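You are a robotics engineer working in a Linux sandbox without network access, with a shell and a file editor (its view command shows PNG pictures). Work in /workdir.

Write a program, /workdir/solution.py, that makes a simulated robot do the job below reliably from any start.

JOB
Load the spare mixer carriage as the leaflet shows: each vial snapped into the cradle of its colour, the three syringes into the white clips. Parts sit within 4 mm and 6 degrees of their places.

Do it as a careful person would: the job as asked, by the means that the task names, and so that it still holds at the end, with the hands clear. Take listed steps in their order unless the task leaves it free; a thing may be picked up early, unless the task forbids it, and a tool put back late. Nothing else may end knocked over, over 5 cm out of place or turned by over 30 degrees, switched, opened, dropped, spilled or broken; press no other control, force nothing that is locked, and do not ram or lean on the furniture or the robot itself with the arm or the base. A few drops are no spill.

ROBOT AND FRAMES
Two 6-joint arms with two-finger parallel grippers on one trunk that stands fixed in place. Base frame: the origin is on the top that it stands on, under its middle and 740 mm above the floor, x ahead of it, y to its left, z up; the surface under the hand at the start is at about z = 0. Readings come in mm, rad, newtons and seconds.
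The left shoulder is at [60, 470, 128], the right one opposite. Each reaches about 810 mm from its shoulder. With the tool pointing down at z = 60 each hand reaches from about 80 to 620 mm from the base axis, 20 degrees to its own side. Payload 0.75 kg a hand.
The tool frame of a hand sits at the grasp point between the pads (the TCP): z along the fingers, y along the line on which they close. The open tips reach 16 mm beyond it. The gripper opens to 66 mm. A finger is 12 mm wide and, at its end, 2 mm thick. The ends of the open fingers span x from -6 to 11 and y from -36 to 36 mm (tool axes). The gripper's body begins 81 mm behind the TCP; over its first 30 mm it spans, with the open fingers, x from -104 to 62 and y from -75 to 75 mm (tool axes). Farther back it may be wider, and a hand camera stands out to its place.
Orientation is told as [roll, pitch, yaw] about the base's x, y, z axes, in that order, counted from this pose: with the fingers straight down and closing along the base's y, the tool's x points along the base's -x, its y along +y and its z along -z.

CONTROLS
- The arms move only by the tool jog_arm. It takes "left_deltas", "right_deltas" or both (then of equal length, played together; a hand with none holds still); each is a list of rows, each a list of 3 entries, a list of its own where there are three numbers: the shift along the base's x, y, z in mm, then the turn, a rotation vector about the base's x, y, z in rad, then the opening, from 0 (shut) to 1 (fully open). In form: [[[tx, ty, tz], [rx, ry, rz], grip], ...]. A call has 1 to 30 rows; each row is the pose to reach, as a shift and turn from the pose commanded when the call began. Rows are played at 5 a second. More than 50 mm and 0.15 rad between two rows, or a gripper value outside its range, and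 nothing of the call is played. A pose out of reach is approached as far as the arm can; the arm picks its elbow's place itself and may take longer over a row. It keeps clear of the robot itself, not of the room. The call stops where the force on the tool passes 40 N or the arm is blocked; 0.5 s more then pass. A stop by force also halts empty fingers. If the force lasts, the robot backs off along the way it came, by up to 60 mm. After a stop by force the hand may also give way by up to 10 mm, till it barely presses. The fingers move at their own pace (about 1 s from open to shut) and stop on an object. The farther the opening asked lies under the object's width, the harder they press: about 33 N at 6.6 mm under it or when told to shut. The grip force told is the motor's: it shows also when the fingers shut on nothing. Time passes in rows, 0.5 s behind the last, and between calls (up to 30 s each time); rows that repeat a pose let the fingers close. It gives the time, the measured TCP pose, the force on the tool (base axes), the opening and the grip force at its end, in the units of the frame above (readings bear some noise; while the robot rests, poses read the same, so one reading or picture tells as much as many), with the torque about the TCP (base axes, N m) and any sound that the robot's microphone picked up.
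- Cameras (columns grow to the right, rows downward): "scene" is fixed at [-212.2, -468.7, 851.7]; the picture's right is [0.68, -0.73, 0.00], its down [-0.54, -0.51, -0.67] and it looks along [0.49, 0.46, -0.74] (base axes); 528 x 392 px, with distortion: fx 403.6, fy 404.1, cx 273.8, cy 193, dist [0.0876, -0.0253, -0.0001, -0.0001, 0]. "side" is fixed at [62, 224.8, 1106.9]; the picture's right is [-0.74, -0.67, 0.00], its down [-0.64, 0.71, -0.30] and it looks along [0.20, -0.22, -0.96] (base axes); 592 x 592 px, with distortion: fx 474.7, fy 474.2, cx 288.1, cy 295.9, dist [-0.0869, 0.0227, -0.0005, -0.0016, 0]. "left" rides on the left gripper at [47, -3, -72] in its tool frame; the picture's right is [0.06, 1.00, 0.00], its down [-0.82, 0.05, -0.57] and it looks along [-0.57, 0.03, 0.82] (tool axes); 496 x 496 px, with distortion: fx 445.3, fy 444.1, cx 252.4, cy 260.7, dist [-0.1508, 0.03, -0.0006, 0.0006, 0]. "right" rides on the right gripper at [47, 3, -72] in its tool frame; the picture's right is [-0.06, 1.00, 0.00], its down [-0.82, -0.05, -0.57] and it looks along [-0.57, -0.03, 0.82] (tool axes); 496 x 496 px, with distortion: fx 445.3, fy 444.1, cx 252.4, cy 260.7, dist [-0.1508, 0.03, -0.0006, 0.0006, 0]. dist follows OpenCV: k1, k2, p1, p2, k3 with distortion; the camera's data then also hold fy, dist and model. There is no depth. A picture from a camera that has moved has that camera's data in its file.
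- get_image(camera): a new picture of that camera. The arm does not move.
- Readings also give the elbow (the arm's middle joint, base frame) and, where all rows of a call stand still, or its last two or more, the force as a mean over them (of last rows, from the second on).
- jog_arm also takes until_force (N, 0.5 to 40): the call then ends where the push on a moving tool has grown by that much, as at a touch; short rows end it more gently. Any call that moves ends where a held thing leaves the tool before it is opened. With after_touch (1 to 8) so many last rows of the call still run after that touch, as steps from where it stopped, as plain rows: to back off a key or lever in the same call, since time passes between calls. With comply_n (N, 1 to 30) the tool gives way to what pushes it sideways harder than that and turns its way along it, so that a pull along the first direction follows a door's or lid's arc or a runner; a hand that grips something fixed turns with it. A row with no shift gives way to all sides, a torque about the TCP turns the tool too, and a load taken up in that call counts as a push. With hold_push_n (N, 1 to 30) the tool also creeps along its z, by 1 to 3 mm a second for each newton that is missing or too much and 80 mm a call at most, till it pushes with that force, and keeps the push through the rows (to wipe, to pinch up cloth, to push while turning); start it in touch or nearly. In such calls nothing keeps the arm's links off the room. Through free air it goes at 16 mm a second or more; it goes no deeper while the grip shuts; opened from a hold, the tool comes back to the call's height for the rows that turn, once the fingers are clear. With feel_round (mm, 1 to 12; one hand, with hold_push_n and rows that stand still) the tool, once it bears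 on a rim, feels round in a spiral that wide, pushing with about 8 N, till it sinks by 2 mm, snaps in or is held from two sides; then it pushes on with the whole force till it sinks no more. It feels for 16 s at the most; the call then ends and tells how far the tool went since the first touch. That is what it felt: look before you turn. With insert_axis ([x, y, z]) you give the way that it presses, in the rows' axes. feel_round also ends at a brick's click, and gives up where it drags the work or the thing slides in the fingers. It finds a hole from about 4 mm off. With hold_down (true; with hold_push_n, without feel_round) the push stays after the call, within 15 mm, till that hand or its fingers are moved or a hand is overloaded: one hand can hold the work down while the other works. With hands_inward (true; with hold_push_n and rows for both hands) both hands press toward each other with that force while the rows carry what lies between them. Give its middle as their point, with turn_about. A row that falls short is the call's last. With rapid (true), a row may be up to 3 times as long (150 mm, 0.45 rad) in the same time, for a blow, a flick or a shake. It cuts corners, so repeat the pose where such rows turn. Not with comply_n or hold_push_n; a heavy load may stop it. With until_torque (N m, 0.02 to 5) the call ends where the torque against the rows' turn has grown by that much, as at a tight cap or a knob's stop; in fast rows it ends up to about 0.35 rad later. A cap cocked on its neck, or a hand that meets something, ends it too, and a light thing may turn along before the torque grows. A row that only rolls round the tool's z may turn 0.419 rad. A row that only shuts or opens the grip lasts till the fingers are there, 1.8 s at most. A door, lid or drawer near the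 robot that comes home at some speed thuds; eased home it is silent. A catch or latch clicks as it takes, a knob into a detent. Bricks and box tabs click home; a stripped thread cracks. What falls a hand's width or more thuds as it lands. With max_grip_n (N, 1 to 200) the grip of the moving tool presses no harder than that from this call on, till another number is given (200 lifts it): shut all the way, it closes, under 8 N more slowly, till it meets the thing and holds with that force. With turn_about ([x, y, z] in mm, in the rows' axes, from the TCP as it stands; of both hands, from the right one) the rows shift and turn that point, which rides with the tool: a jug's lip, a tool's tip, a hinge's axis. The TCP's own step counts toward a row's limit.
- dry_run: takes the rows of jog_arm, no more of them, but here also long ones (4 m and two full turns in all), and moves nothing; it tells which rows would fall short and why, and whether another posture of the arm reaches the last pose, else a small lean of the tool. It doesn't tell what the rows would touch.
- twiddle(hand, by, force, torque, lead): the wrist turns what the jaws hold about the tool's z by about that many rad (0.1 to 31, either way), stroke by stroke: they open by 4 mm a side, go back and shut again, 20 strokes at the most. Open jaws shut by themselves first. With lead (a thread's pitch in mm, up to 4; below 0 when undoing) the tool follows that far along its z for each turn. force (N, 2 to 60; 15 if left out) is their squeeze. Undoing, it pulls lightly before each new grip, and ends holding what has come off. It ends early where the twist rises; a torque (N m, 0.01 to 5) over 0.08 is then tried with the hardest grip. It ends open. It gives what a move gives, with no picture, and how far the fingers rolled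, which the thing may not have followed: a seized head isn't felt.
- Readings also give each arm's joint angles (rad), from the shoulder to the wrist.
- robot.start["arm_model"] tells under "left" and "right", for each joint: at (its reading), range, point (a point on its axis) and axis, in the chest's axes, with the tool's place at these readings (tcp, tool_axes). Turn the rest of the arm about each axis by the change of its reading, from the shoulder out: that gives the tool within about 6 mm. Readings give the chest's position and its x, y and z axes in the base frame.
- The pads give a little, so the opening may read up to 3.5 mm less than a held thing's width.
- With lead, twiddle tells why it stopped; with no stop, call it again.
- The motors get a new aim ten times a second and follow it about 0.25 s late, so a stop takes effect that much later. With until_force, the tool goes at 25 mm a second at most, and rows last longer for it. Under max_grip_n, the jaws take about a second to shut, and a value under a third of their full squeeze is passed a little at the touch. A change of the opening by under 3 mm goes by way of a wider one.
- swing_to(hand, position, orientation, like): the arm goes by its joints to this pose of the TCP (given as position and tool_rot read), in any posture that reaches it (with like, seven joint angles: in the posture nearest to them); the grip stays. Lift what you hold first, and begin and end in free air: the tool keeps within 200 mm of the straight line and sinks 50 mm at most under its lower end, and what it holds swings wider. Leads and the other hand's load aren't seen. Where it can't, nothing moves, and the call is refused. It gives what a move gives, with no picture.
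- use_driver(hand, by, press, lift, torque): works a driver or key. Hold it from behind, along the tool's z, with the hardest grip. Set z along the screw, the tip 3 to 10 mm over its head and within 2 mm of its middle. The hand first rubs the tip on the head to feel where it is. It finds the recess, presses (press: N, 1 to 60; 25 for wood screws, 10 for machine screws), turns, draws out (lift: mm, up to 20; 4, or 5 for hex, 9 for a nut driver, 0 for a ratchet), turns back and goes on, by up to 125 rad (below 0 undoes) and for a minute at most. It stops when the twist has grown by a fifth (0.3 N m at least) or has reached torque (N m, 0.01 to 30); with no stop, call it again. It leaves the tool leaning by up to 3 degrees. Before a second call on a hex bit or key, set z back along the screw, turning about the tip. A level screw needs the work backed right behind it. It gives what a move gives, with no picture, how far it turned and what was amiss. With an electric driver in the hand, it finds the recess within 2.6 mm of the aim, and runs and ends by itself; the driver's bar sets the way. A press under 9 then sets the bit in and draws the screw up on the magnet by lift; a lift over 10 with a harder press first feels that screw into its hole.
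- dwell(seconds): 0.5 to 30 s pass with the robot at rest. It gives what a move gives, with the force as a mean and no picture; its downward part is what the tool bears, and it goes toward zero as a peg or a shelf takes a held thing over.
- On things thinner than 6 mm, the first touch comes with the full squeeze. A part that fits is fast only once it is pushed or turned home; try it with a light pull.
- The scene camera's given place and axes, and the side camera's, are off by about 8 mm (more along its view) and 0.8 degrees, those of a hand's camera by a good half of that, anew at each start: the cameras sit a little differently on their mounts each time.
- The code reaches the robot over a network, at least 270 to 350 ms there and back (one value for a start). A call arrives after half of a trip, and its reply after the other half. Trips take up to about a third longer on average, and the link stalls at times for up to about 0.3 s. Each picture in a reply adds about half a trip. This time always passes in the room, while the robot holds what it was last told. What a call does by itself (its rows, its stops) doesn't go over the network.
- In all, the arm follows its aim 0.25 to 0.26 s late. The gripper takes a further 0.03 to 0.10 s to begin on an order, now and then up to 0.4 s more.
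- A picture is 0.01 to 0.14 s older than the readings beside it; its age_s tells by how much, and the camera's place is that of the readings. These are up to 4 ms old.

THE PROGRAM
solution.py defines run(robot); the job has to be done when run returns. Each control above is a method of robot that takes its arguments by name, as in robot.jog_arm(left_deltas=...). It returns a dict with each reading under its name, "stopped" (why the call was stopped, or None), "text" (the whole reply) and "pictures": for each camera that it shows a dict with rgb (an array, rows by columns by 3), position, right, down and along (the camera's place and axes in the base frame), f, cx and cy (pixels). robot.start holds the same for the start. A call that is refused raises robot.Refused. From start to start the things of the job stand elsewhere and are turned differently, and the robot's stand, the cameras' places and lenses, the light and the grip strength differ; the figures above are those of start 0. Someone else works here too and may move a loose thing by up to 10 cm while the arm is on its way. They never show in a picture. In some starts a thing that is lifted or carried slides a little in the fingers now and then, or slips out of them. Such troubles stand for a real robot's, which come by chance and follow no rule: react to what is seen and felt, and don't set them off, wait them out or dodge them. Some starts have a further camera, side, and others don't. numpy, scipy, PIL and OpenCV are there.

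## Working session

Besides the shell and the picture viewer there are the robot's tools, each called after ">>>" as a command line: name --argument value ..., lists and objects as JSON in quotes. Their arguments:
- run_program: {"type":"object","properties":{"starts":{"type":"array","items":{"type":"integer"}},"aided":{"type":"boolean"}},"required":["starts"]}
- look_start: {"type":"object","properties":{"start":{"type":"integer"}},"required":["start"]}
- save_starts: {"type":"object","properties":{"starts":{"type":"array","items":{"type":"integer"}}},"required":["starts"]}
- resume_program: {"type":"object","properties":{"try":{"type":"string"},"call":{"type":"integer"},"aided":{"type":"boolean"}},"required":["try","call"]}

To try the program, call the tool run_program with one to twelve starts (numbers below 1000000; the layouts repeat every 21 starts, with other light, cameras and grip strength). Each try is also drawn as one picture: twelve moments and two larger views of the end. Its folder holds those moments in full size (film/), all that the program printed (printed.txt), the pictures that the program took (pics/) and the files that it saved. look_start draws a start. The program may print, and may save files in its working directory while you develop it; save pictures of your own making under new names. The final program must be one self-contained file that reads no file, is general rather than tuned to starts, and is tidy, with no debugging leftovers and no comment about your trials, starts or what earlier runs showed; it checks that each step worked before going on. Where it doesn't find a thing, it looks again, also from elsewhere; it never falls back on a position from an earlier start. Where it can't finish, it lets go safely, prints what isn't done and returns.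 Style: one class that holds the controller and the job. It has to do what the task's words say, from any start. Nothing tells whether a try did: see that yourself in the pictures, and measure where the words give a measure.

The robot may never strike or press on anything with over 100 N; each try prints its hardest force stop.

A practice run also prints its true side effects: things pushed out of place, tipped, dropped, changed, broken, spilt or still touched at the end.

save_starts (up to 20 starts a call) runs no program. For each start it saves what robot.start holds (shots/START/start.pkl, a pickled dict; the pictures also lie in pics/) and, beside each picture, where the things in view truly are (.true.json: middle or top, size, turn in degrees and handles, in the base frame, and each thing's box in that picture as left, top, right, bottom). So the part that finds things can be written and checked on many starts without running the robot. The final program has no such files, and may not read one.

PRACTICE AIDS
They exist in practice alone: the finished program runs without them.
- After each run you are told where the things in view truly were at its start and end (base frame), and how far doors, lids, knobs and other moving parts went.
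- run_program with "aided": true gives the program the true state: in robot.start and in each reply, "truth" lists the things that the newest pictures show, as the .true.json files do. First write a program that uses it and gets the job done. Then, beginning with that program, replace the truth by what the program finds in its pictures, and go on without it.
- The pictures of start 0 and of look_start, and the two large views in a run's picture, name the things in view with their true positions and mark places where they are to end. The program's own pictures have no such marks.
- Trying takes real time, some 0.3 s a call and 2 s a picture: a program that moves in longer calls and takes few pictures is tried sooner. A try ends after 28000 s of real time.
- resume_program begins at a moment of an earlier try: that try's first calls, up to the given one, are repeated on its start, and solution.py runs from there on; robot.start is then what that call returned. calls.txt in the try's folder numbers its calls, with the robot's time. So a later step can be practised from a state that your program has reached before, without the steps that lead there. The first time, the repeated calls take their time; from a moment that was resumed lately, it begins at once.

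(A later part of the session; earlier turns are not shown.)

View /workdir/v/a.png

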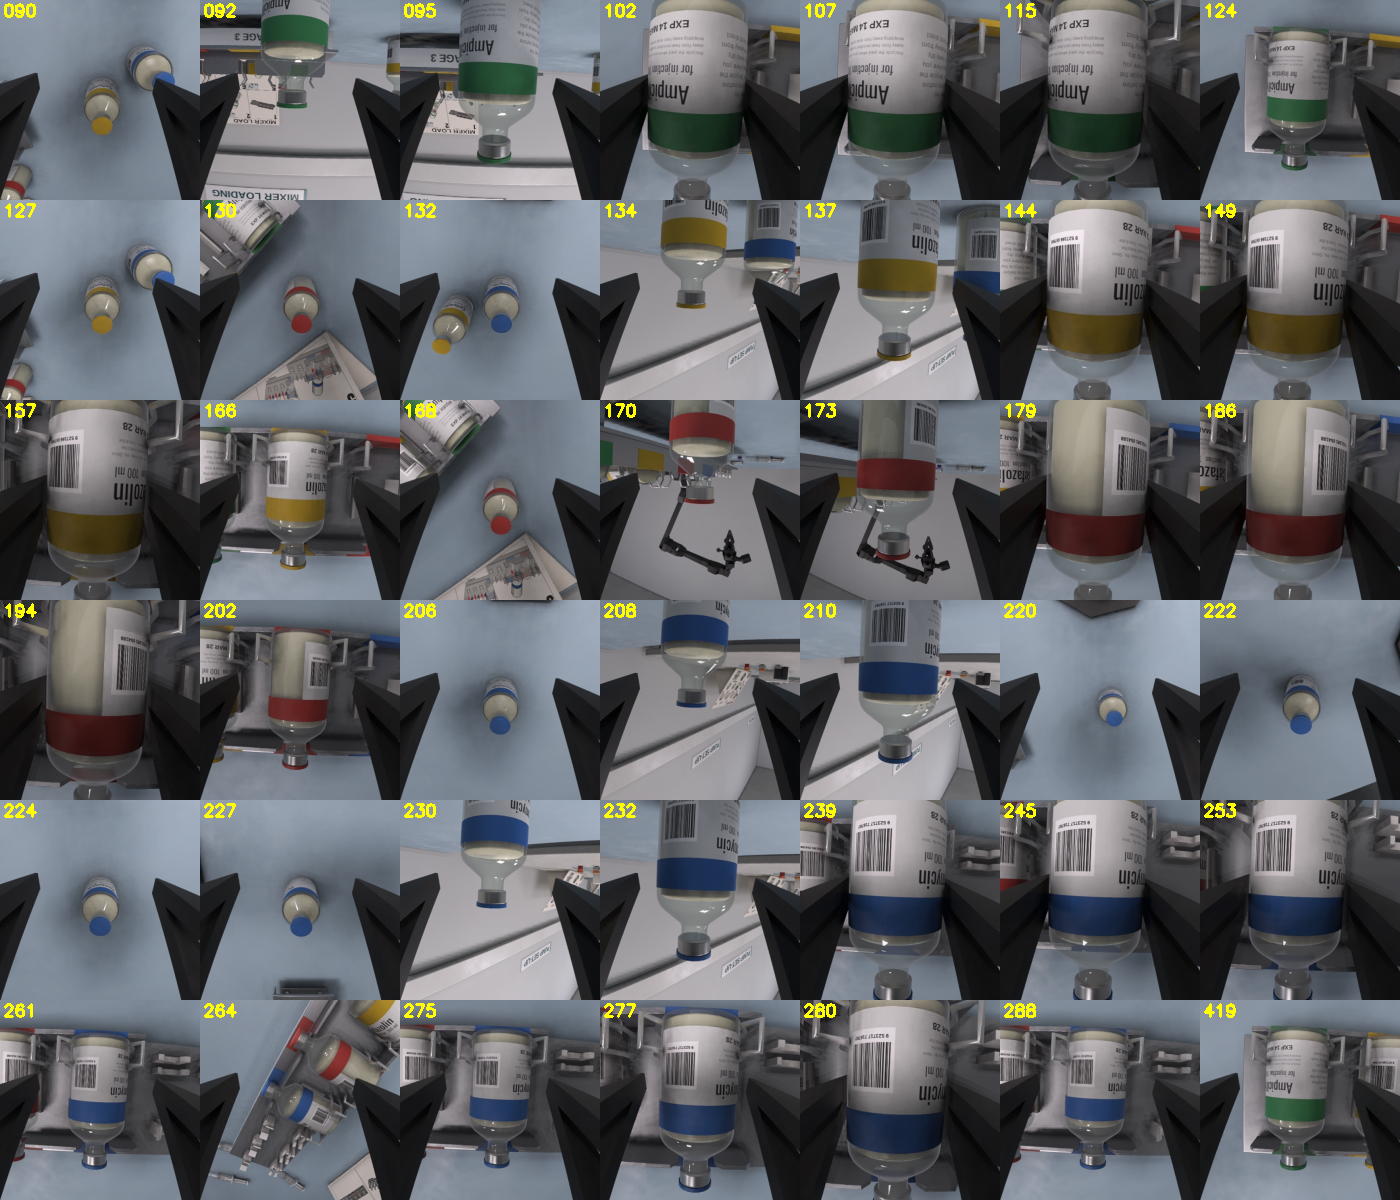

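>>> run_program --starts '[60,61,62,63,64,65,66,67]'

```text
start 60: the program ran to its end; ended at 718 s after 312 calls; force stops 0; side effects: none; picture: runs/030_start60/film.png
truly, at the start (base frame, mm): green-capped vial middle [92.0, 167.0, 55.0], turned 172.0 degrees; yellow-capped vial middle [410.0, 322.0, 55.0], turned -149.0 degrees; red-capped vial middle [312.0, 216.0, 55.0], turned -94.0 degrees; blue-capped vial middle [217.0, 374.0, 55.0], turned -127.0 degrees; diluent syringe middle [263.0, -196.0, 9.0], turned -83.0 degrees; diluent syringe middle [281.0, -257.0, 9.0], turned -91.0 degrees; diluent syringe middle [320.0, -333.0, 9.0], turned -102.0 degrees; blue cradle left clip middle [266.0, 79.0, 82.0], turned to -0.0 degrees (shut 0.0, open 14.0); red cradle right clip middle [266.0, 102.0, 82.0], turned to -0.0 degrees (shut 0.0, open 14.0); blue cradle right clip middle [266.0, 25.0, 82.0], turned to -0.0 degrees (shut 0.0, open 14.0); carriage third clip right jaw middle [203.0, -124.0, 68.0], turned to -0.0 degrees (shut 0.0, open 14.0); red cradle left clip middle [266.0, 156.0, 82.0], turned to -0.0 degrees (shut 0.0, open 14.0); carriage third clip left jaw middle [203.0, -104.0, 68.0], turned to -0.0 degrees (shut 0.0, open 14.0); yellow cradle right clip middle [266.0, 179.0, 82.0], turned to -0.0 degrees (shut 0.0, open 14.0); carriage second clip right jaw middle [203.0, -74.0, 68.0], turned to -0.0 degrees (shut 0.0, open 14.0); carriage second clip left jaw middle [203.0, -54.0, 68.0], turned to -0.0 degrees (shut 0.0, open 14.0)
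truly, at the end (base frame, mm): green-capped vial middle [227.0, 283.0, 74.0], turned 90.0 degrees; yellow-capped vial middle [226.0, 206.0, 74.0], turned 90.0 degrees; red-capped vial middle [227.0, 129.0, 74.0], turned -90.0 degrees; blue-capped vial middle [226.0, 52.0, 74.0], turned 90.0 degrees; diluent syringe middle [235.0, -114.0, 71.0], turned -91.0 degrees; diluent syringe middle [236.0, -64.0, 71.0], turned -90.0 degrees; diluent syringe middle [236.0, -13.0, 71.0], turned -89.0 degrees; green cradle left clip middle [266.0, 310.0, 82.0], turned to -0.0 degrees (shut 0.0, open 14.0); green cradle right clip middle [266.0, 256.0, 82.0], turned to -0.0 degrees (shut 0.0, open 14.0); yellow cradle left clip middle [266.0, 233.0, 82.0], turned to -0.0 degrees (shut 0.0, open 14.0); yellow cradle right clip middle [266.0, 179.0, 82.0], turned to -0.0 degrees (shut 0.0, open 14.0)
truly, parts that move: blue cradle left clip turns from 0 (shut) to 14 (open) degrees: -0 at the start, -0 to 5.7 on the way, -0 at the end; red cradle right clip turns from 0 (shut) to 14 (open) degrees: -0 at the start, -0 to 3.3 on the way, -0 at the end; blue cradle right clip turns from 0 (shut) to 14 (open) degrees: -0 at the start, -0 to 4 on the way, -0 at the end; carriage third clip right jaw turns from 0 (shut) to 14 (open) degrees: -0 at the start, -0 to 0.5 on the way, -0 at the end; red cradle left clip turns from 0 (shut) to 14 (open) degrees: -0 at the start, -0 to 4.3 on the way, -0 at the end; carriage third clip left jaw turns from 0 (shut) to 14 (open) degrees: -0 at the start, -0 to 2.7 on the way, -0 at the end; yellow cradle right clip turns from 0 (shut) to 14 (open) degrees: -0 at the start, -0 to 4 on the way, -0 at the end; carriage second clip right jaw turns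 from 0 (shut) to 14 (open) degrees: -0 at the start, -0 to -0 on the way, -0 at the end
The carriage is loaded.

start 61: the program ran to its end; ended at 830 s after 350 calls; force stops 0; side effects: none; picture: runs/030_start61/film.png
truly, at the start (base frame, mm): green-capped vial middle [175.0, 224.0, 55.0], turned 98.0 degrees; yellow-capped vial middle [106.0, 1.0, 55.0], turned 148.0 degrees; red-capped vial middle [371.0, 348.0, 55.0], turned -17.0 degrees; blue-capped vial middle [217.0, 489.0, 55.0], turned -142.0 degrees; diluent syringe middle [215.0, -274.0, 9.0], turned -85.0 degrees; diluent syringe middle [383.0, -363.0, 9.0], turned -87.0 degrees; diluent syringe middle [256.0, -466.0, 9.0], turned -73.0 degrees; yellow cradle left clip middle [316.0, 133.0, 82.0], turned to -0.0 degrees (shut 0.0, open 14.0); green cradle right clip middle [316.0, 156.0, 82.0], turned to -0.0 degrees (shut 0.0, open 14.0); yellow cradle right clip middle [316.0, 79.0, 82.0], turned to -0.0 degrees (shut 0.0, open 14.0); red cradle left clip middle [316.0, 56.0, 82.0], turned to -0.0 degrees (shut 0.0, open 14.0); green cradle left clip middle [316.0, 210.0, 82.0], turned to -0.0 degrees (shut 0.0, open 14.0); red cradle right clip middle [316.0, 2.0, 82.0], turned to -0.0 degrees (shut 0.0, open 14.0); carriage third clip right jaw middle [253.0, -224.0, 68.0], turned to -0.0 degrees (shut 0.0, open 14.0); carriage second clip right jaw middle [253.0, -174.0, 68.0], turned to -0.0 degrees (shut 0.0, open 14.0); leaflet middle [581.0, -93.0, 133.0], turned -85.0 degrees
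truly, at the end (base frame, mm): green-capped vial middle [277.0, 183.0, 74.0], turned -90.0 degrees; yellow-capped vial middle [276.0, 106.0, 74.0], turned 90.0 degrees; red-capped vial middle [277.0, 29.0, 74.0], turned -90.0 degrees; blue-capped vial middle [277.0, -48.0, 74.0], turned -90.0 degrees; diluent syringe middle [286.0, -214.0, 71.0], turned -90.0 degrees; diluent syringe middle [285.0, -114.0, 71.0], turned -90.0 degrees; diluent syringe middle [285.0, -164.0, 71.0], turned -90.0 degrees; carriage third clip right jaw middle [253.0, -224.0, 68.0], turned to -0.0 degrees (shut 0.0, open 14.0); green cradle left clip middle [316.0, 210.0, 82.0], turned to -0.0 degrees (shut 0.0, open 14.0)
truly, parts that move: yellow cradle left clip turns from 0 (shut) to 14 (open) degrees: -0 at the start, -0 to 3.8 on the way, -0 at the end; green cradle right clip turns from 0 (shut) to 14 (open) degrees: -0 at the start, -0 to 4.2 on the way, -0 at the end; yellow cradle right clip turns from 0 (shut) to 14 (open) degrees: -0 at the start, -0 to 3.8 on the way, -0 at the end; red cradle left clip turns from 0 (shut) to 14 (open) degrees: -0 at the start, -0 to 4.4 on the way, -0 at the end; green cradle left clip turns from 0 (shut) to 14 (open) degrees: -0 at the start, -0 to 5 on the way, -0 at the end; red cradle right clip turns from 0 (shut) to 14 (open) degrees: -0 at the start, -0 to 4.8 on the way, -0 at the end; carriage third clip right jaw turns from 0 (shut) to 14 (open) degrees: -0 at the start, -0 to 2.6 on the way, -0 at the end; carriage second clip right jaw turns from 0 (shut) to 14 (open) degrees: -0 at the start, -0 to 0.3 on the way, -0 at the end
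The carriage is loaded.

start 62: the program ran to its end; ended at 759 s after 321 calls; force stops 0; side effects: none; picture: runs/030_start62/film.png
truly, at the start (base frame, mm): green-capped vial middle [268.0, 620.0, 55.0], turned 163.0 degrees; yellow-capped vial middle [403.0, 342.0, 55.0], turned 55.0 degrees; red-capped vial middle [408.0, 87.0, 55.0], turned 87.0 degrees; blue-capped vial middle [405.0, 493.0, 55.0], turned 3.0 degrees; diluent syringe middle [312.0, -194.0, 9.0], turned -88.0 degrees; diluent syringe middle [242.0, -254.0, 9.0], turned -83.0 degrees; diluent syringe middle [314.0, -334.0, 9.0], turned -83.0 degrees; yellow cradle left clip middle [316.0, 233.0, 82.0], turned to -0.0 degrees (shut 0.0, open 14.0); green cradle right clip middle [316.0, 256.0, 82.0], turned to -0.0 degrees (shut 0.0, open 14.0); carriage third clip left jaw middle [253.0, -104.0, 68.0], turned to -0.0 degrees (shut 0.0, open 14.0); yellow cradle right clip middle [316.0, 179.0, 82.0], turned to -0.0 degrees (shut 0.0, open 14.0); carriage third clip right jaw middle [253.0, -124.0, 68.0], turned to -0.0 degrees (shut 0.0, open 14.0); carriage second clip right jaw middle [253.0, -74.0, 68.0], turned to -0.0 degrees (shut 0.0, open 14.0); green cradle left clip middle [316.0, 310.0, 82.0], turned to -0.0 degrees (shut 0.0, open 14.0); carriage second clip left jaw middle [253.0, -54.0, 68.0], turned to -0.0 degrees (shut 0.0, open 14.0); red cradle left clip middle [316.0, 156.0, 82.0], turned to -0.0 degrees (shut 0.0, open 14.0)
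truly, at the end (base frame, mm): green-capped vial middle [277.0, 283.0, 74.0], turned 90.0 degrees; yellow-capped vial middle [277.0, 206.0, 74.0], turned -90.0 degrees; red-capped vial middle [277.0, 129.0, 75.0], turned 90.0 degrees; blue-capped vial middle [277.0, 52.0, 74.0], turned -90.0 degrees; diluent syringe middle [286.0, -114.0, 71.0], turned -89.0 degrees; diluent syringe middle [286.0, -64.0, 71.0], turned -90.0 degrees; diluent syringe middle [284.0, -14.0, 71.0], turned -90.0 degrees; green cradle left clip middle [316.0, 310.0, 82.0], turned to -0.0 degrees (shut 0.0, open 14.0); green cradle right clip middle [316.0, 256.0, 82.0], turned to -0.0 degrees (shut 0.0, open 14.0); yellow cradle left clip middle [316.0, 233.0, 82.0], turned to -0.0 degrees (shut 0.0, open 14.0)
truly, parts that move: yellow cradle left clip turns from 0 (shut) to 14 (open) degrees: -0 at the start, -0 to 5.9 on the way, -0 at the end; green cradle right clip turns from 0 (shut) to 14 (open) degrees: -0 at the start, -0 to 4 on the way, -0 at the end; carriage third clip left jaw turns from 0 (shut) to 14 (open) degrees: -0 at the start, -0 to 1.2 on the way, -0 at the end; yellow cradle right clip turns from 0 (shut) to 14 (open) degrees: -0 at the start, -0 to 4.8 on the way, -0 at the end; carriage third clip right jaw turns from 0 (shut) to 14 (open) degrees: -0 at the start, -0 to -0 on the way, -0 at the end; carriage second clip right jaw turns from 0 (shut) to 14 (open) degrees: -0 at the start, -0 to 1 on the way, -0 at the end; green cradle left clip turns from 0 (shut) to 14 (open) degrees: -0 at the start, -0 to 4.9 on the way, -0 at the end; carriage second clip left jaw turns from 0 (shut) to 14 (open) degrees: -0 at the start, -0 to 1.2 on the way, -0 at the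 end
Trouble: the hand does not get round the syringe
The carriage is loaded.

start 63: the program ran to its end; ended at 689 s after 303 calls; force stops 0; side effects: none; picture: runs/030_start63/film.png
truly, at the start (base frame, mm): green-capped vial middle [318.0, 468.0, 55.0], turned 74.0 degrees; yellow-capped vial middle [371.0, 70.0, 55.0], turned -135.0 degrees; red-capped vial middle [346.0, 373.0, 55.0], turned 31.0 degrees; blue-capped vial middle [419.0, 228.0, 55.0], turned -56.0 degrees; diluent syringe middle [274.0, -279.0, 9.0], turned -88.0 degrees; diluent syringe middle [263.0, -334.0, 9.0], turned -90.0 degrees; diluent syringe middle [272.0, -406.0, 9.0], turned -80.0 degrees; green cradle left clip middle [316.0, 210.0, 82.0], turned to -0.0 degrees (shut 0.0, open 14.0); green cradle right clip middle [316.0, 156.0, 82.0], turned to -0.0 degrees (shut 0.0, open 14.0); yellow cradle left clip middle [316.0, 133.0, 82.0], turned to -0.0 degrees (shut 0.0, open 14.0); blue cradle right clip middle [316.0, -75.0, 82.0], turned to -0.0 degrees (shut 0.0, open 14.0); carriage first clip right jaw middle [253.0, -124.0, 68.0], turned to -0.0 degrees (shut 0.0, open 14.0); carriage first clip left jaw middle [253.0, -104.0, 68.0], turned to -0.0 degrees (shut 0.0, open 14.0); carriage second clip left jaw middle [253.0, -154.0, 68.0], turned to -0.0 degrees (shut 0.0, open 14.0); blue cradle left clip middle [316.0, -21.0, 82.0], turned to -0.0 degrees (shut 0.0, open 14.0); yellow cradle right clip middle [316.0, 79.0, 82.0], turned to -0.0 degrees (shut 0.0, open 14.0)
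truly, at the end (base frame, mm): green-capped vial middle [277.0, 183.0, 75.0], turned -90.0 degrees; yellow-capped vial middle [277.0, 106.0, 74.0], turned -90.0 degrees; red-capped vial middle [277.0, 29.0, 75.0], turned -90.0 degrees; blue-capped vial middle [277.0, -48.0, 74.0], turned -90.0 degrees; diluent syringe middle [284.0, -214.0, 71.0], turned -90.0 degrees; diluent syringe middle [286.0, -114.0, 71.0], turned -90.0 degrees; diluent syringe middle [284.0, -164.0, 71.0], turned -90.0 degrees; carriage third clip right jaw middle [253.0, -224.0, 68.0], turned to -0.0 degrees (shut 0.0, open 14.0); green cradle left clip middle [316.0, 210.0, 82.0], turned to -0.0 degrees (shut 0.0, open 14.0)
truly, parts that move: green cradle left clip turns from 0 (shut) to 14 (open) degrees: -0 at the start, -0 to 5.2 on the way, -0 at the end; green cradle right clip turns from 0 (shut) to 14 (open) degrees: -0 at the start, -0 to 4 on the way, -0 at the end; yellow cradle left clip turns from 0 (shut) to 14 (open) degrees: -0 at the start, -0 to 6.3 on the way, -0 at the end; blue cradle right clip turns from 0 (shut) to 14 (open) degrees: -0 at the start, -0 to 3.7 on the way, -0 at the end; carriage first clip right jaw turns from 0 (shut) to 14 (open) degrees: -0 at the start, -0 to 0.1 on the way, -0 at the end; carriage first clip left jaw turns from 0 (shut) to 14 (open) degrees: -0 at the start, -0 to 1.8 on the way, -0 at the end; carriage second clip left jaw turns from 0 (shut) to 14 (open) degrees: -0 at the start, -0 to -0 on the way, -0 at the end; blue cradle left clip turns from 0 (shut) to 14 (open) degrees: -0 at the start, -0 to 5.5 on the way, -0 at the end
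The carriage is loaded.

start 64: the program ran to its end; ended at 775 s after 342 calls; force stops 0; side effects: none; picture: runs/030_start64/film.png
truly, at the start (base frame, mm): green-capped vial middle [219.0, 178.0, 55.0], turned -176.0 degrees; yellow-capped vial middle [244.0, -58.0, 55.0], turned 8.0 degrees; red-capped vial middle [377.0, 211.0, 55.0], turned -95.0 degrees; blue-capped vial middle [435.0, -34.0, 55.0], turned 37.0 degrees; diluent syringe middle [266.0, -365.0, 9.0], turned -89.0 degrees; diluent syringe middle [292.0, -467.0, 9.0], turned -84.0 degrees; diluent syringe middle [245.0, -560.0, 9.0], turned -83.0 degrees; carriage third clip right jaw middle [303.0, -324.0, 68.0], turned to -0.0 degrees (shut 0.0, open 14.0); carriage third clip left jaw middle [303.0, -304.0, 68.0], turned to -0.0 degrees (shut 0.0, open 14.0); carriage second clip right jaw middle [303.0, -274.0, 68.0], turned to -0.0 degrees (shut 0.0, open 14.0); carriage second clip left jaw middle [303.0, -254.0, 68.0], turned to -0.0 degrees (shut 0.0, open 14.0); carriage first clip right jaw middle [303.0, -224.0, 68.0], turned to -0.0 degrees (shut 0.0, open 14.0); carriage first clip left jaw middle [303.0, -204.0, 68.0], turned to -0.0 degrees (shut 0.0, open 14.0); blue cradle right clip middle [366.0, -175.0, 82.0], turned to -0.0 degrees (shut 0.0, open 14.0); blue cradle left clip middle [366.0, -121.0, 82.0], turned to -0.0 degrees (shut 0.0, open 14.0); red cradle right clip middle [366.0, -98.0, 82.0], turned to -0.0 degrees (shut 0.0, open 14.0)
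truly, at the end (base frame, mm): green-capped vial middle [327.0, 83.0, 75.0], turned 90.0 degrees; yellow-capped vial middle [327.0, 6.0, 74.0], turned -90.0 degrees; red-capped vial middle [327.0, -71.0, 74.0], turned -90.0 degrees; blue-capped vial middle [327.0, -148.0, 74.0], turned 90.0 degrees; diluent syringe middle [336.0, -314.0, 71.0], turned -90.0 degrees; diluent syringe middle [335.0, -264.0, 71.0], turned -90.0 degrees; diluent syringe middle [335.0, -214.0, 71.0], turned -90.0 degrees; carriage third clip left jaw middle [303.0, -304.0, 68.0], turned to -0.0 degrees (shut 0.0, open 14.0); carriage second clip left jaw middle [303.0, -254.0, 68.0], turned to -0.0 degrees (shut 0.0, open 14.0); carriage first clip left jaw middle [303.0, -204.0, 68.0], turned to -0.0 degrees (shut 0.0, open 14.0)
truly, parts that move: carriage third clip right jaw turns from 0 (shut) to 14 (open) degrees: -0 at the start, -0 to 1.6 on the way, -0 at the end; carriage third clip left jaw turns from 0 (shut) to 14 (open) degrees: -0 at the start, -0 to 2.1 on the way, -0 at the end; carriage second clip right jaw turns from 0 (shut) to 14 (open) degrees: -0 at the start, -0 to 3 on the way, -0 at the end; carriage second clip left jaw turns from 0 (shut) to 14 (open) degrees: -0 at the start, -0 to 1.6 on the way, -0 at the end; carriage first clip right jaw turns from 0 (shut) to 14 (open) degrees: -0 at the start, -0 to 1.2 on the way, -0 at the end; carriage first clip left jaw turns from 0 (shut) to 14 (open) degrees: -0 at the start, -0 to 2.6 on the way, -0 at the end; blue cradle right clip turns from 0 (shut) to 14 (open) degrees: -0 at the start, -0 to 5.5 on the way, -0 at the end; blue cradle left clip turns from 0 (shut) to 14 (open) degrees: -0 at the start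, -0 to 5.5 on the way, -0 at the end
The carriage is loaded.

start 65: the program ran to its end; ended at 817 s after 355 calls; force stops 0; side effects: none; picture: runs/030_start65/film.png
truly, at the start (base frame, mm): green-capped vial middle [190.0, 421.0, 55.0], turned 8.0 degrees; yellow-capped vial middle [210.0, 123.0, 55.0], turned -179.0 degrees; red-capped vial middle [381.0, 385.0, 55.0], turned 43.0 degrees; blue-capped vial middle [415.0, 300.0, 55.0], turned 85.0 degrees; diluent syringe middle [307.0, -269.0, 9.0], turned -93.0 degrees; diluent syringe middle [432.0, -360.0, 9.0], turned -93.0 degrees; diluent syringe middle [258.0, -420.0, 9.0], turned -103.0 degrees; green cradle right clip middle [366.0, 156.0, 82.0], turned to -0.0 degrees (shut 0.0, open 14.0); green cradle left clip middle [366.0, 210.0, 82.0], turned to -0.0 degrees (shut 0.0, open 14.0); yellow cradle left clip middle [366.0, 133.0, 82.0], turned to -0.0 degrees (shut 0.0, open 14.0); yellow cradle right clip middle [366.0, 79.0, 82.0], turned to -0.0 degrees (shut 0.0, open 14.0); red cradle left clip middle [366.0, 56.0, 82.0], turned to -0.0 degrees (shut 0.0, open 14.0); red cradle right clip middle [366.0, 2.0, 82.0], turned to -0.0 degrees (shut 0.0, open 14.0); blue cradle left clip middle [366.0, -21.0, 82.0], turned to -0.0 degrees (shut 0.0, open 14.0); blue cradle right clip middle [366.0, -75.0, 82.0], turned to -0.0 degrees (shut 0.0, open 14.0); carriage third clip right jaw middle [303.0, -224.0, 68.0], turned to -0.0 degrees (shut 0.0, open 14.0)
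truly, at the end (base frame, mm): green-capped vial middle [327.0, 183.0, 74.0], turned -90.0 degrees; yellow-capped vial middle [327.0, 106.0, 74.0], turned 90.0 degrees; red-capped vial middle [327.0, 29.0, 74.0], turned -90.0 degrees; blue-capped vial middle [326.0, -48.0, 75.0], turned 90.0 degrees; diluent syringe middle [334.0, -214.0, 71.0], turned -90.0 degrees; diluent syringe middle [335.0, -114.0, 71.0], turned -90.0 degrees; diluent syringe middle [335.0, -164.0, 71.0], turned -90.0 degrees; carriage third clip right jaw middle [303.0, -224.0, 68.0], turned to -0.0 degrees (shut 0.0, open 14.0); green cradle left clip middle [366.0, 210.0, 82.0], turned to -0.0 degrees (shut 0.0, open 14.0)
truly, parts that move: green cradle right clip turns from 0 (shut) to 14 (open) degrees: -0 at the start, -0 to 3.9 on the way, -0 at the end; green cradle left clip turns from 0 (shut) to 14 (open) degrees: -0 at the start, -0 to 4 on the way, -0 at the end; yellow cradle left clip turns from 0 (shut) to 14 (open) degrees: -0 at the start, -0 to 5.2 on the way, -0 at the end; yellow cradle right clip turns from 0 (shut) to 14 (open) degrees: -0 at the start, -0 to 4.2 on the way, -0 at the end; red cradle left clip turns from 0 (shut) to 14 (open) degrees: -0 at the start, -0 to 5.3 on the way, -0 at the end; red cradle right clip turns from 0 (shut) to 14 (open) degrees: -0 at the start, -0 to 4.6 on the way, -0 at the end; blue cradle left clip turns from 0 (shut) to 14 (open) degrees: -0 at the start, -0 to 6.3 on the way, -0 at the end; blue cradle right clip turns from 0 (shut) to 14 (open) degrees: -0 at the start, -0 to 5.8 on the way, -0 at the end
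The carriage is loaded.

start 66: the program ran to its end; ended at 1073 s after 461 calls; force stops 0; side effects: none; picture: runs/030_start66/film.png
truly, at the start (base frame, mm): green-capped vial middle [430.0, 258.0, 55.0], turned 92.0 degrees; yellow-capped vial middle [266.0, 116.0, 55.0], turned 46.0 degrees; red-capped vial middle [582.0, 339.0, 55.0], turned -37.0 degrees; blue-capped vial middle [335.0, 365.0, 55.0], turned 108.0 degrees; diluent syringe middle [500.0, -369.0, 9.0], turned -95.0 degrees; diluent syringe middle [397.0, -439.0, 9.0], turned -99.0 degrees; diluent syringe middle [418.0, -566.0, 9.0], turned -113.0 degrees; green cradle right clip middle [416.0, 56.0, 82.0], turned to -0.0 degrees (shut 0.0, open 14.0); yellow cradle left clip middle [416.0, 33.0, 82.0], turned to -0.0 degrees (shut 0.0, open 14.0); green cradle left clip middle [416.0, 110.0, 82.0], turned to -0.0 degrees (shut 0.0, open 14.0); yellow cradle right clip middle [416.0, -21.0, 82.0], turned to -0.0 degrees (shut 0.0, open 14.0); carriage second clip left jaw middle [353.0, -254.0, 68.0], turned to -0.0 degrees (shut 0.0, open 14.0); red cradle left clip middle [416.0, -44.0, 82.0], turned to -0.0 degrees (shut 0.0, open 14.0); carriage second clip right jaw middle [353.0, -274.0, 68.0], turned to -0.0 degrees (shut 0.0, open 14.0); carriage first clip right jaw middle [353.0, -224.0, 68.0], turned to -0.0 degrees (shut 0.0, open 14.0); carriage third clip left jaw middle [353.0, -304.0, 68.0], turned to -0.0 degrees (shut 0.0, open 14.0)
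truly, at the end (base frame, mm): green-capped vial middle [376.0, 83.0, 74.0], turned 90.0 degrees; yellow-capped vial middle [377.0, 6.0, 74.0], turned -90.0 degrees; red-capped vial middle [377.0, -71.0, 74.0], turned -90.0 degrees; blue-capped vial middle [377.0, -148.0, 74.0], turned -90.0 degrees; diluent syringe middle [385.0, -214.0, 71.0], turned -90.0 degrees; diluent syringe middle [385.0, -264.0, 71.0], turned -90.0 degrees; diluent syringe middle [385.0, -314.0, 71.0], turned -90.0 degrees
truly, parts that move: green cradle right clip turns from 0 (shut) to 14 (open) degrees: -0 at the start, -0 to 4.5 on the way, -0 at the end; yellow cradle left clip turns from 0 (shut) to 14 (open) degrees: -0 at the start, -0 to 6.2 on the way, -0 at the end; green cradle left clip turns from 0 (shut) to 14 (open) degrees: -0 at the start, -0 to 8 on the way, -0 at the end; yellow cradle right clip turns from 0 (shut) to 14 (open) degrees: -0 at the start, -0 to 5.3 on the way, -0 at the end; carriage second clip left jaw turns from 0 (shut) to 14 (open) degrees: -0 at the start, -0 to 0.7 on the way, -0 at the end; red cradle left clip turns from 0 (shut) to 14 (open) degrees: -0 at the start, -0 to 3.4 on the way, -0 at the end; carriage second clip right jaw turns from 0 (shut) to 14 (open) degrees: -0 at the start, -0 to 1 on the way, -0 at the end; carriage first clip right jaw turns from 0 (shut) to 14 (open) degrees: -0 at the start, -0 to 0.2 on the way, -0 at the end
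Trouble: the red vial has slid too far in the fingers
Not done, not in place: green vial.

start 67: the program ran to its end; ended at 913 s after 393 calls; force stops 0; side effects: none; picture: runs/030_start67/film.png
truly, at the start (base frame, mm): green-capped vial middle [509.0, 300.0, 55.0], turned 53.0 degrees; yellow-capped vial middle [489.0, -117.0, 55.0], turned -96.0 degrees; red-capped vial middle [258.0, 251.0, 55.0], turned 160.0 degrees; blue-capped vial middle [387.0, 397.0, 55.0], turned -105.0 degrees; diluent syringe middle [273.0, -268.0, 9.0], turned -92.0 degrees; diluent syringe middle [357.0, -381.0, 9.0], turned -94.0 degrees; diluent syringe middle [371.0, -484.0, 9.0], turned -91.0 degrees; yellow cradle left clip middle [416.0, 83.0, 82.0], turned to -0.0 degrees (shut 0.0, open 14.0); green cradle right clip middle [416.0, 106.0, 82.0], turned to -0.0 degrees (shut 0.0, open 14.0); yellow cradle right clip middle [416.0, 29.0, 82.0], turned to -0.0 degrees (shut 0.0, open 14.0); red cradle left clip middle [416.0, 6.0, 82.0], turned to -0.0 degrees (shut 0.0, open 14.0); green cradle left clip middle [416.0, 160.0, 82.0], turned to -0.0 degrees (shut 0.0, open 14.0); red cradle right clip middle [416.0, -48.0, 82.0], turned to -0.0 degrees (shut 0.0, open 14.0); blue cradle left clip middle [416.0, -71.0, 82.0], turned to -0.0 degrees (shut 0.0, open 14.0); carriage second clip left jaw middle [353.0, -204.0, 68.0], turned to -0.0 degrees (shut 0.0, open 14.0); carriage second clip right jaw middle [353.0, -224.0, 68.0], turned to -0.0 degrees (shut 0.0, open 14.0)
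truly, at the end (base frame, mm): green-capped vial middle [377.0, 133.0, 75.0], turned -90.0 degrees; yellow-capped vial middle [377.0, 56.0, 74.0], turned -90.0 degrees; red-capped vial middle [376.0, -21.0, 74.0], turned -90.0 degrees; blue-capped vial middle [377.0, -98.0, 74.0], turned -90.0 degrees; diluent syringe middle [385.0, -214.0, 71.0], turned -90.0 degrees; diluent syringe middle [385.0, -164.0, 71.0], turned -90.0 degrees; diluent syringe middle [384.0, -264.0, 71.0], turned -90.0 degrees; carriage third clip right jaw middle [353.0, -274.0, 68.0], turned to -0.0 degrees (shut 0.0, open 14.0); carriage third clip left jaw middle [353.0, -254.0, 68.0], turned to -0.0 degrees (shut 0.0, open 14.0); carriage second clip right jaw middle [353.0, -224.0, 68.0], turned to -0.0 degrees (shut 0.0, open 14.0); carriage second clip left jaw middle [353.0, -204.0, 68.0], turned to -0.0 degrees (shut 0.0, open 14.0)
truly, parts that move: yellow cradle left clip turns from 0 (shut) to 14 (open) degrees: -0 at the start, -0 to 7.4 on the way, -0 at the end; green cradle right clip turns from 0 (shut) to 14 (open) degrees: -0 at the start, -0 to 4.5 on the way, -0 at the end; yellow cradle right clip turns from 0 (shut) to 14 (open) degrees: -0 at the start, -0 to 5.2 on the way, -0 at the end; red cradle left clip turns from 0 (shut) to 14 (open) degrees: -0 at the start, -0 to 6.2 on the way, -0 at the end; green cradle left clip turns from 0 (shut) to 14 (open) degrees: -0 at the start, -0 to 5.5 on the way, -0 at the end; red cradle right clip turns from 0 (shut) to 14 (open) degrees: -0 at the start, -0 to 6.2 on the way, -0 at the end; blue cradle left clip turns from 0 (shut) to 14 (open) degrees: -0 at the start, -0 to 4.5 on the way, -0 at the end; carriage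 second clip left jaw turns from 0 (shut) to 14 (open) degrees: -0 at the start, -0 to 0.1 on the way, -0 at the end
Trouble: row 5 steps farther than a row can; nothing moved
The carriage is loaded.
```

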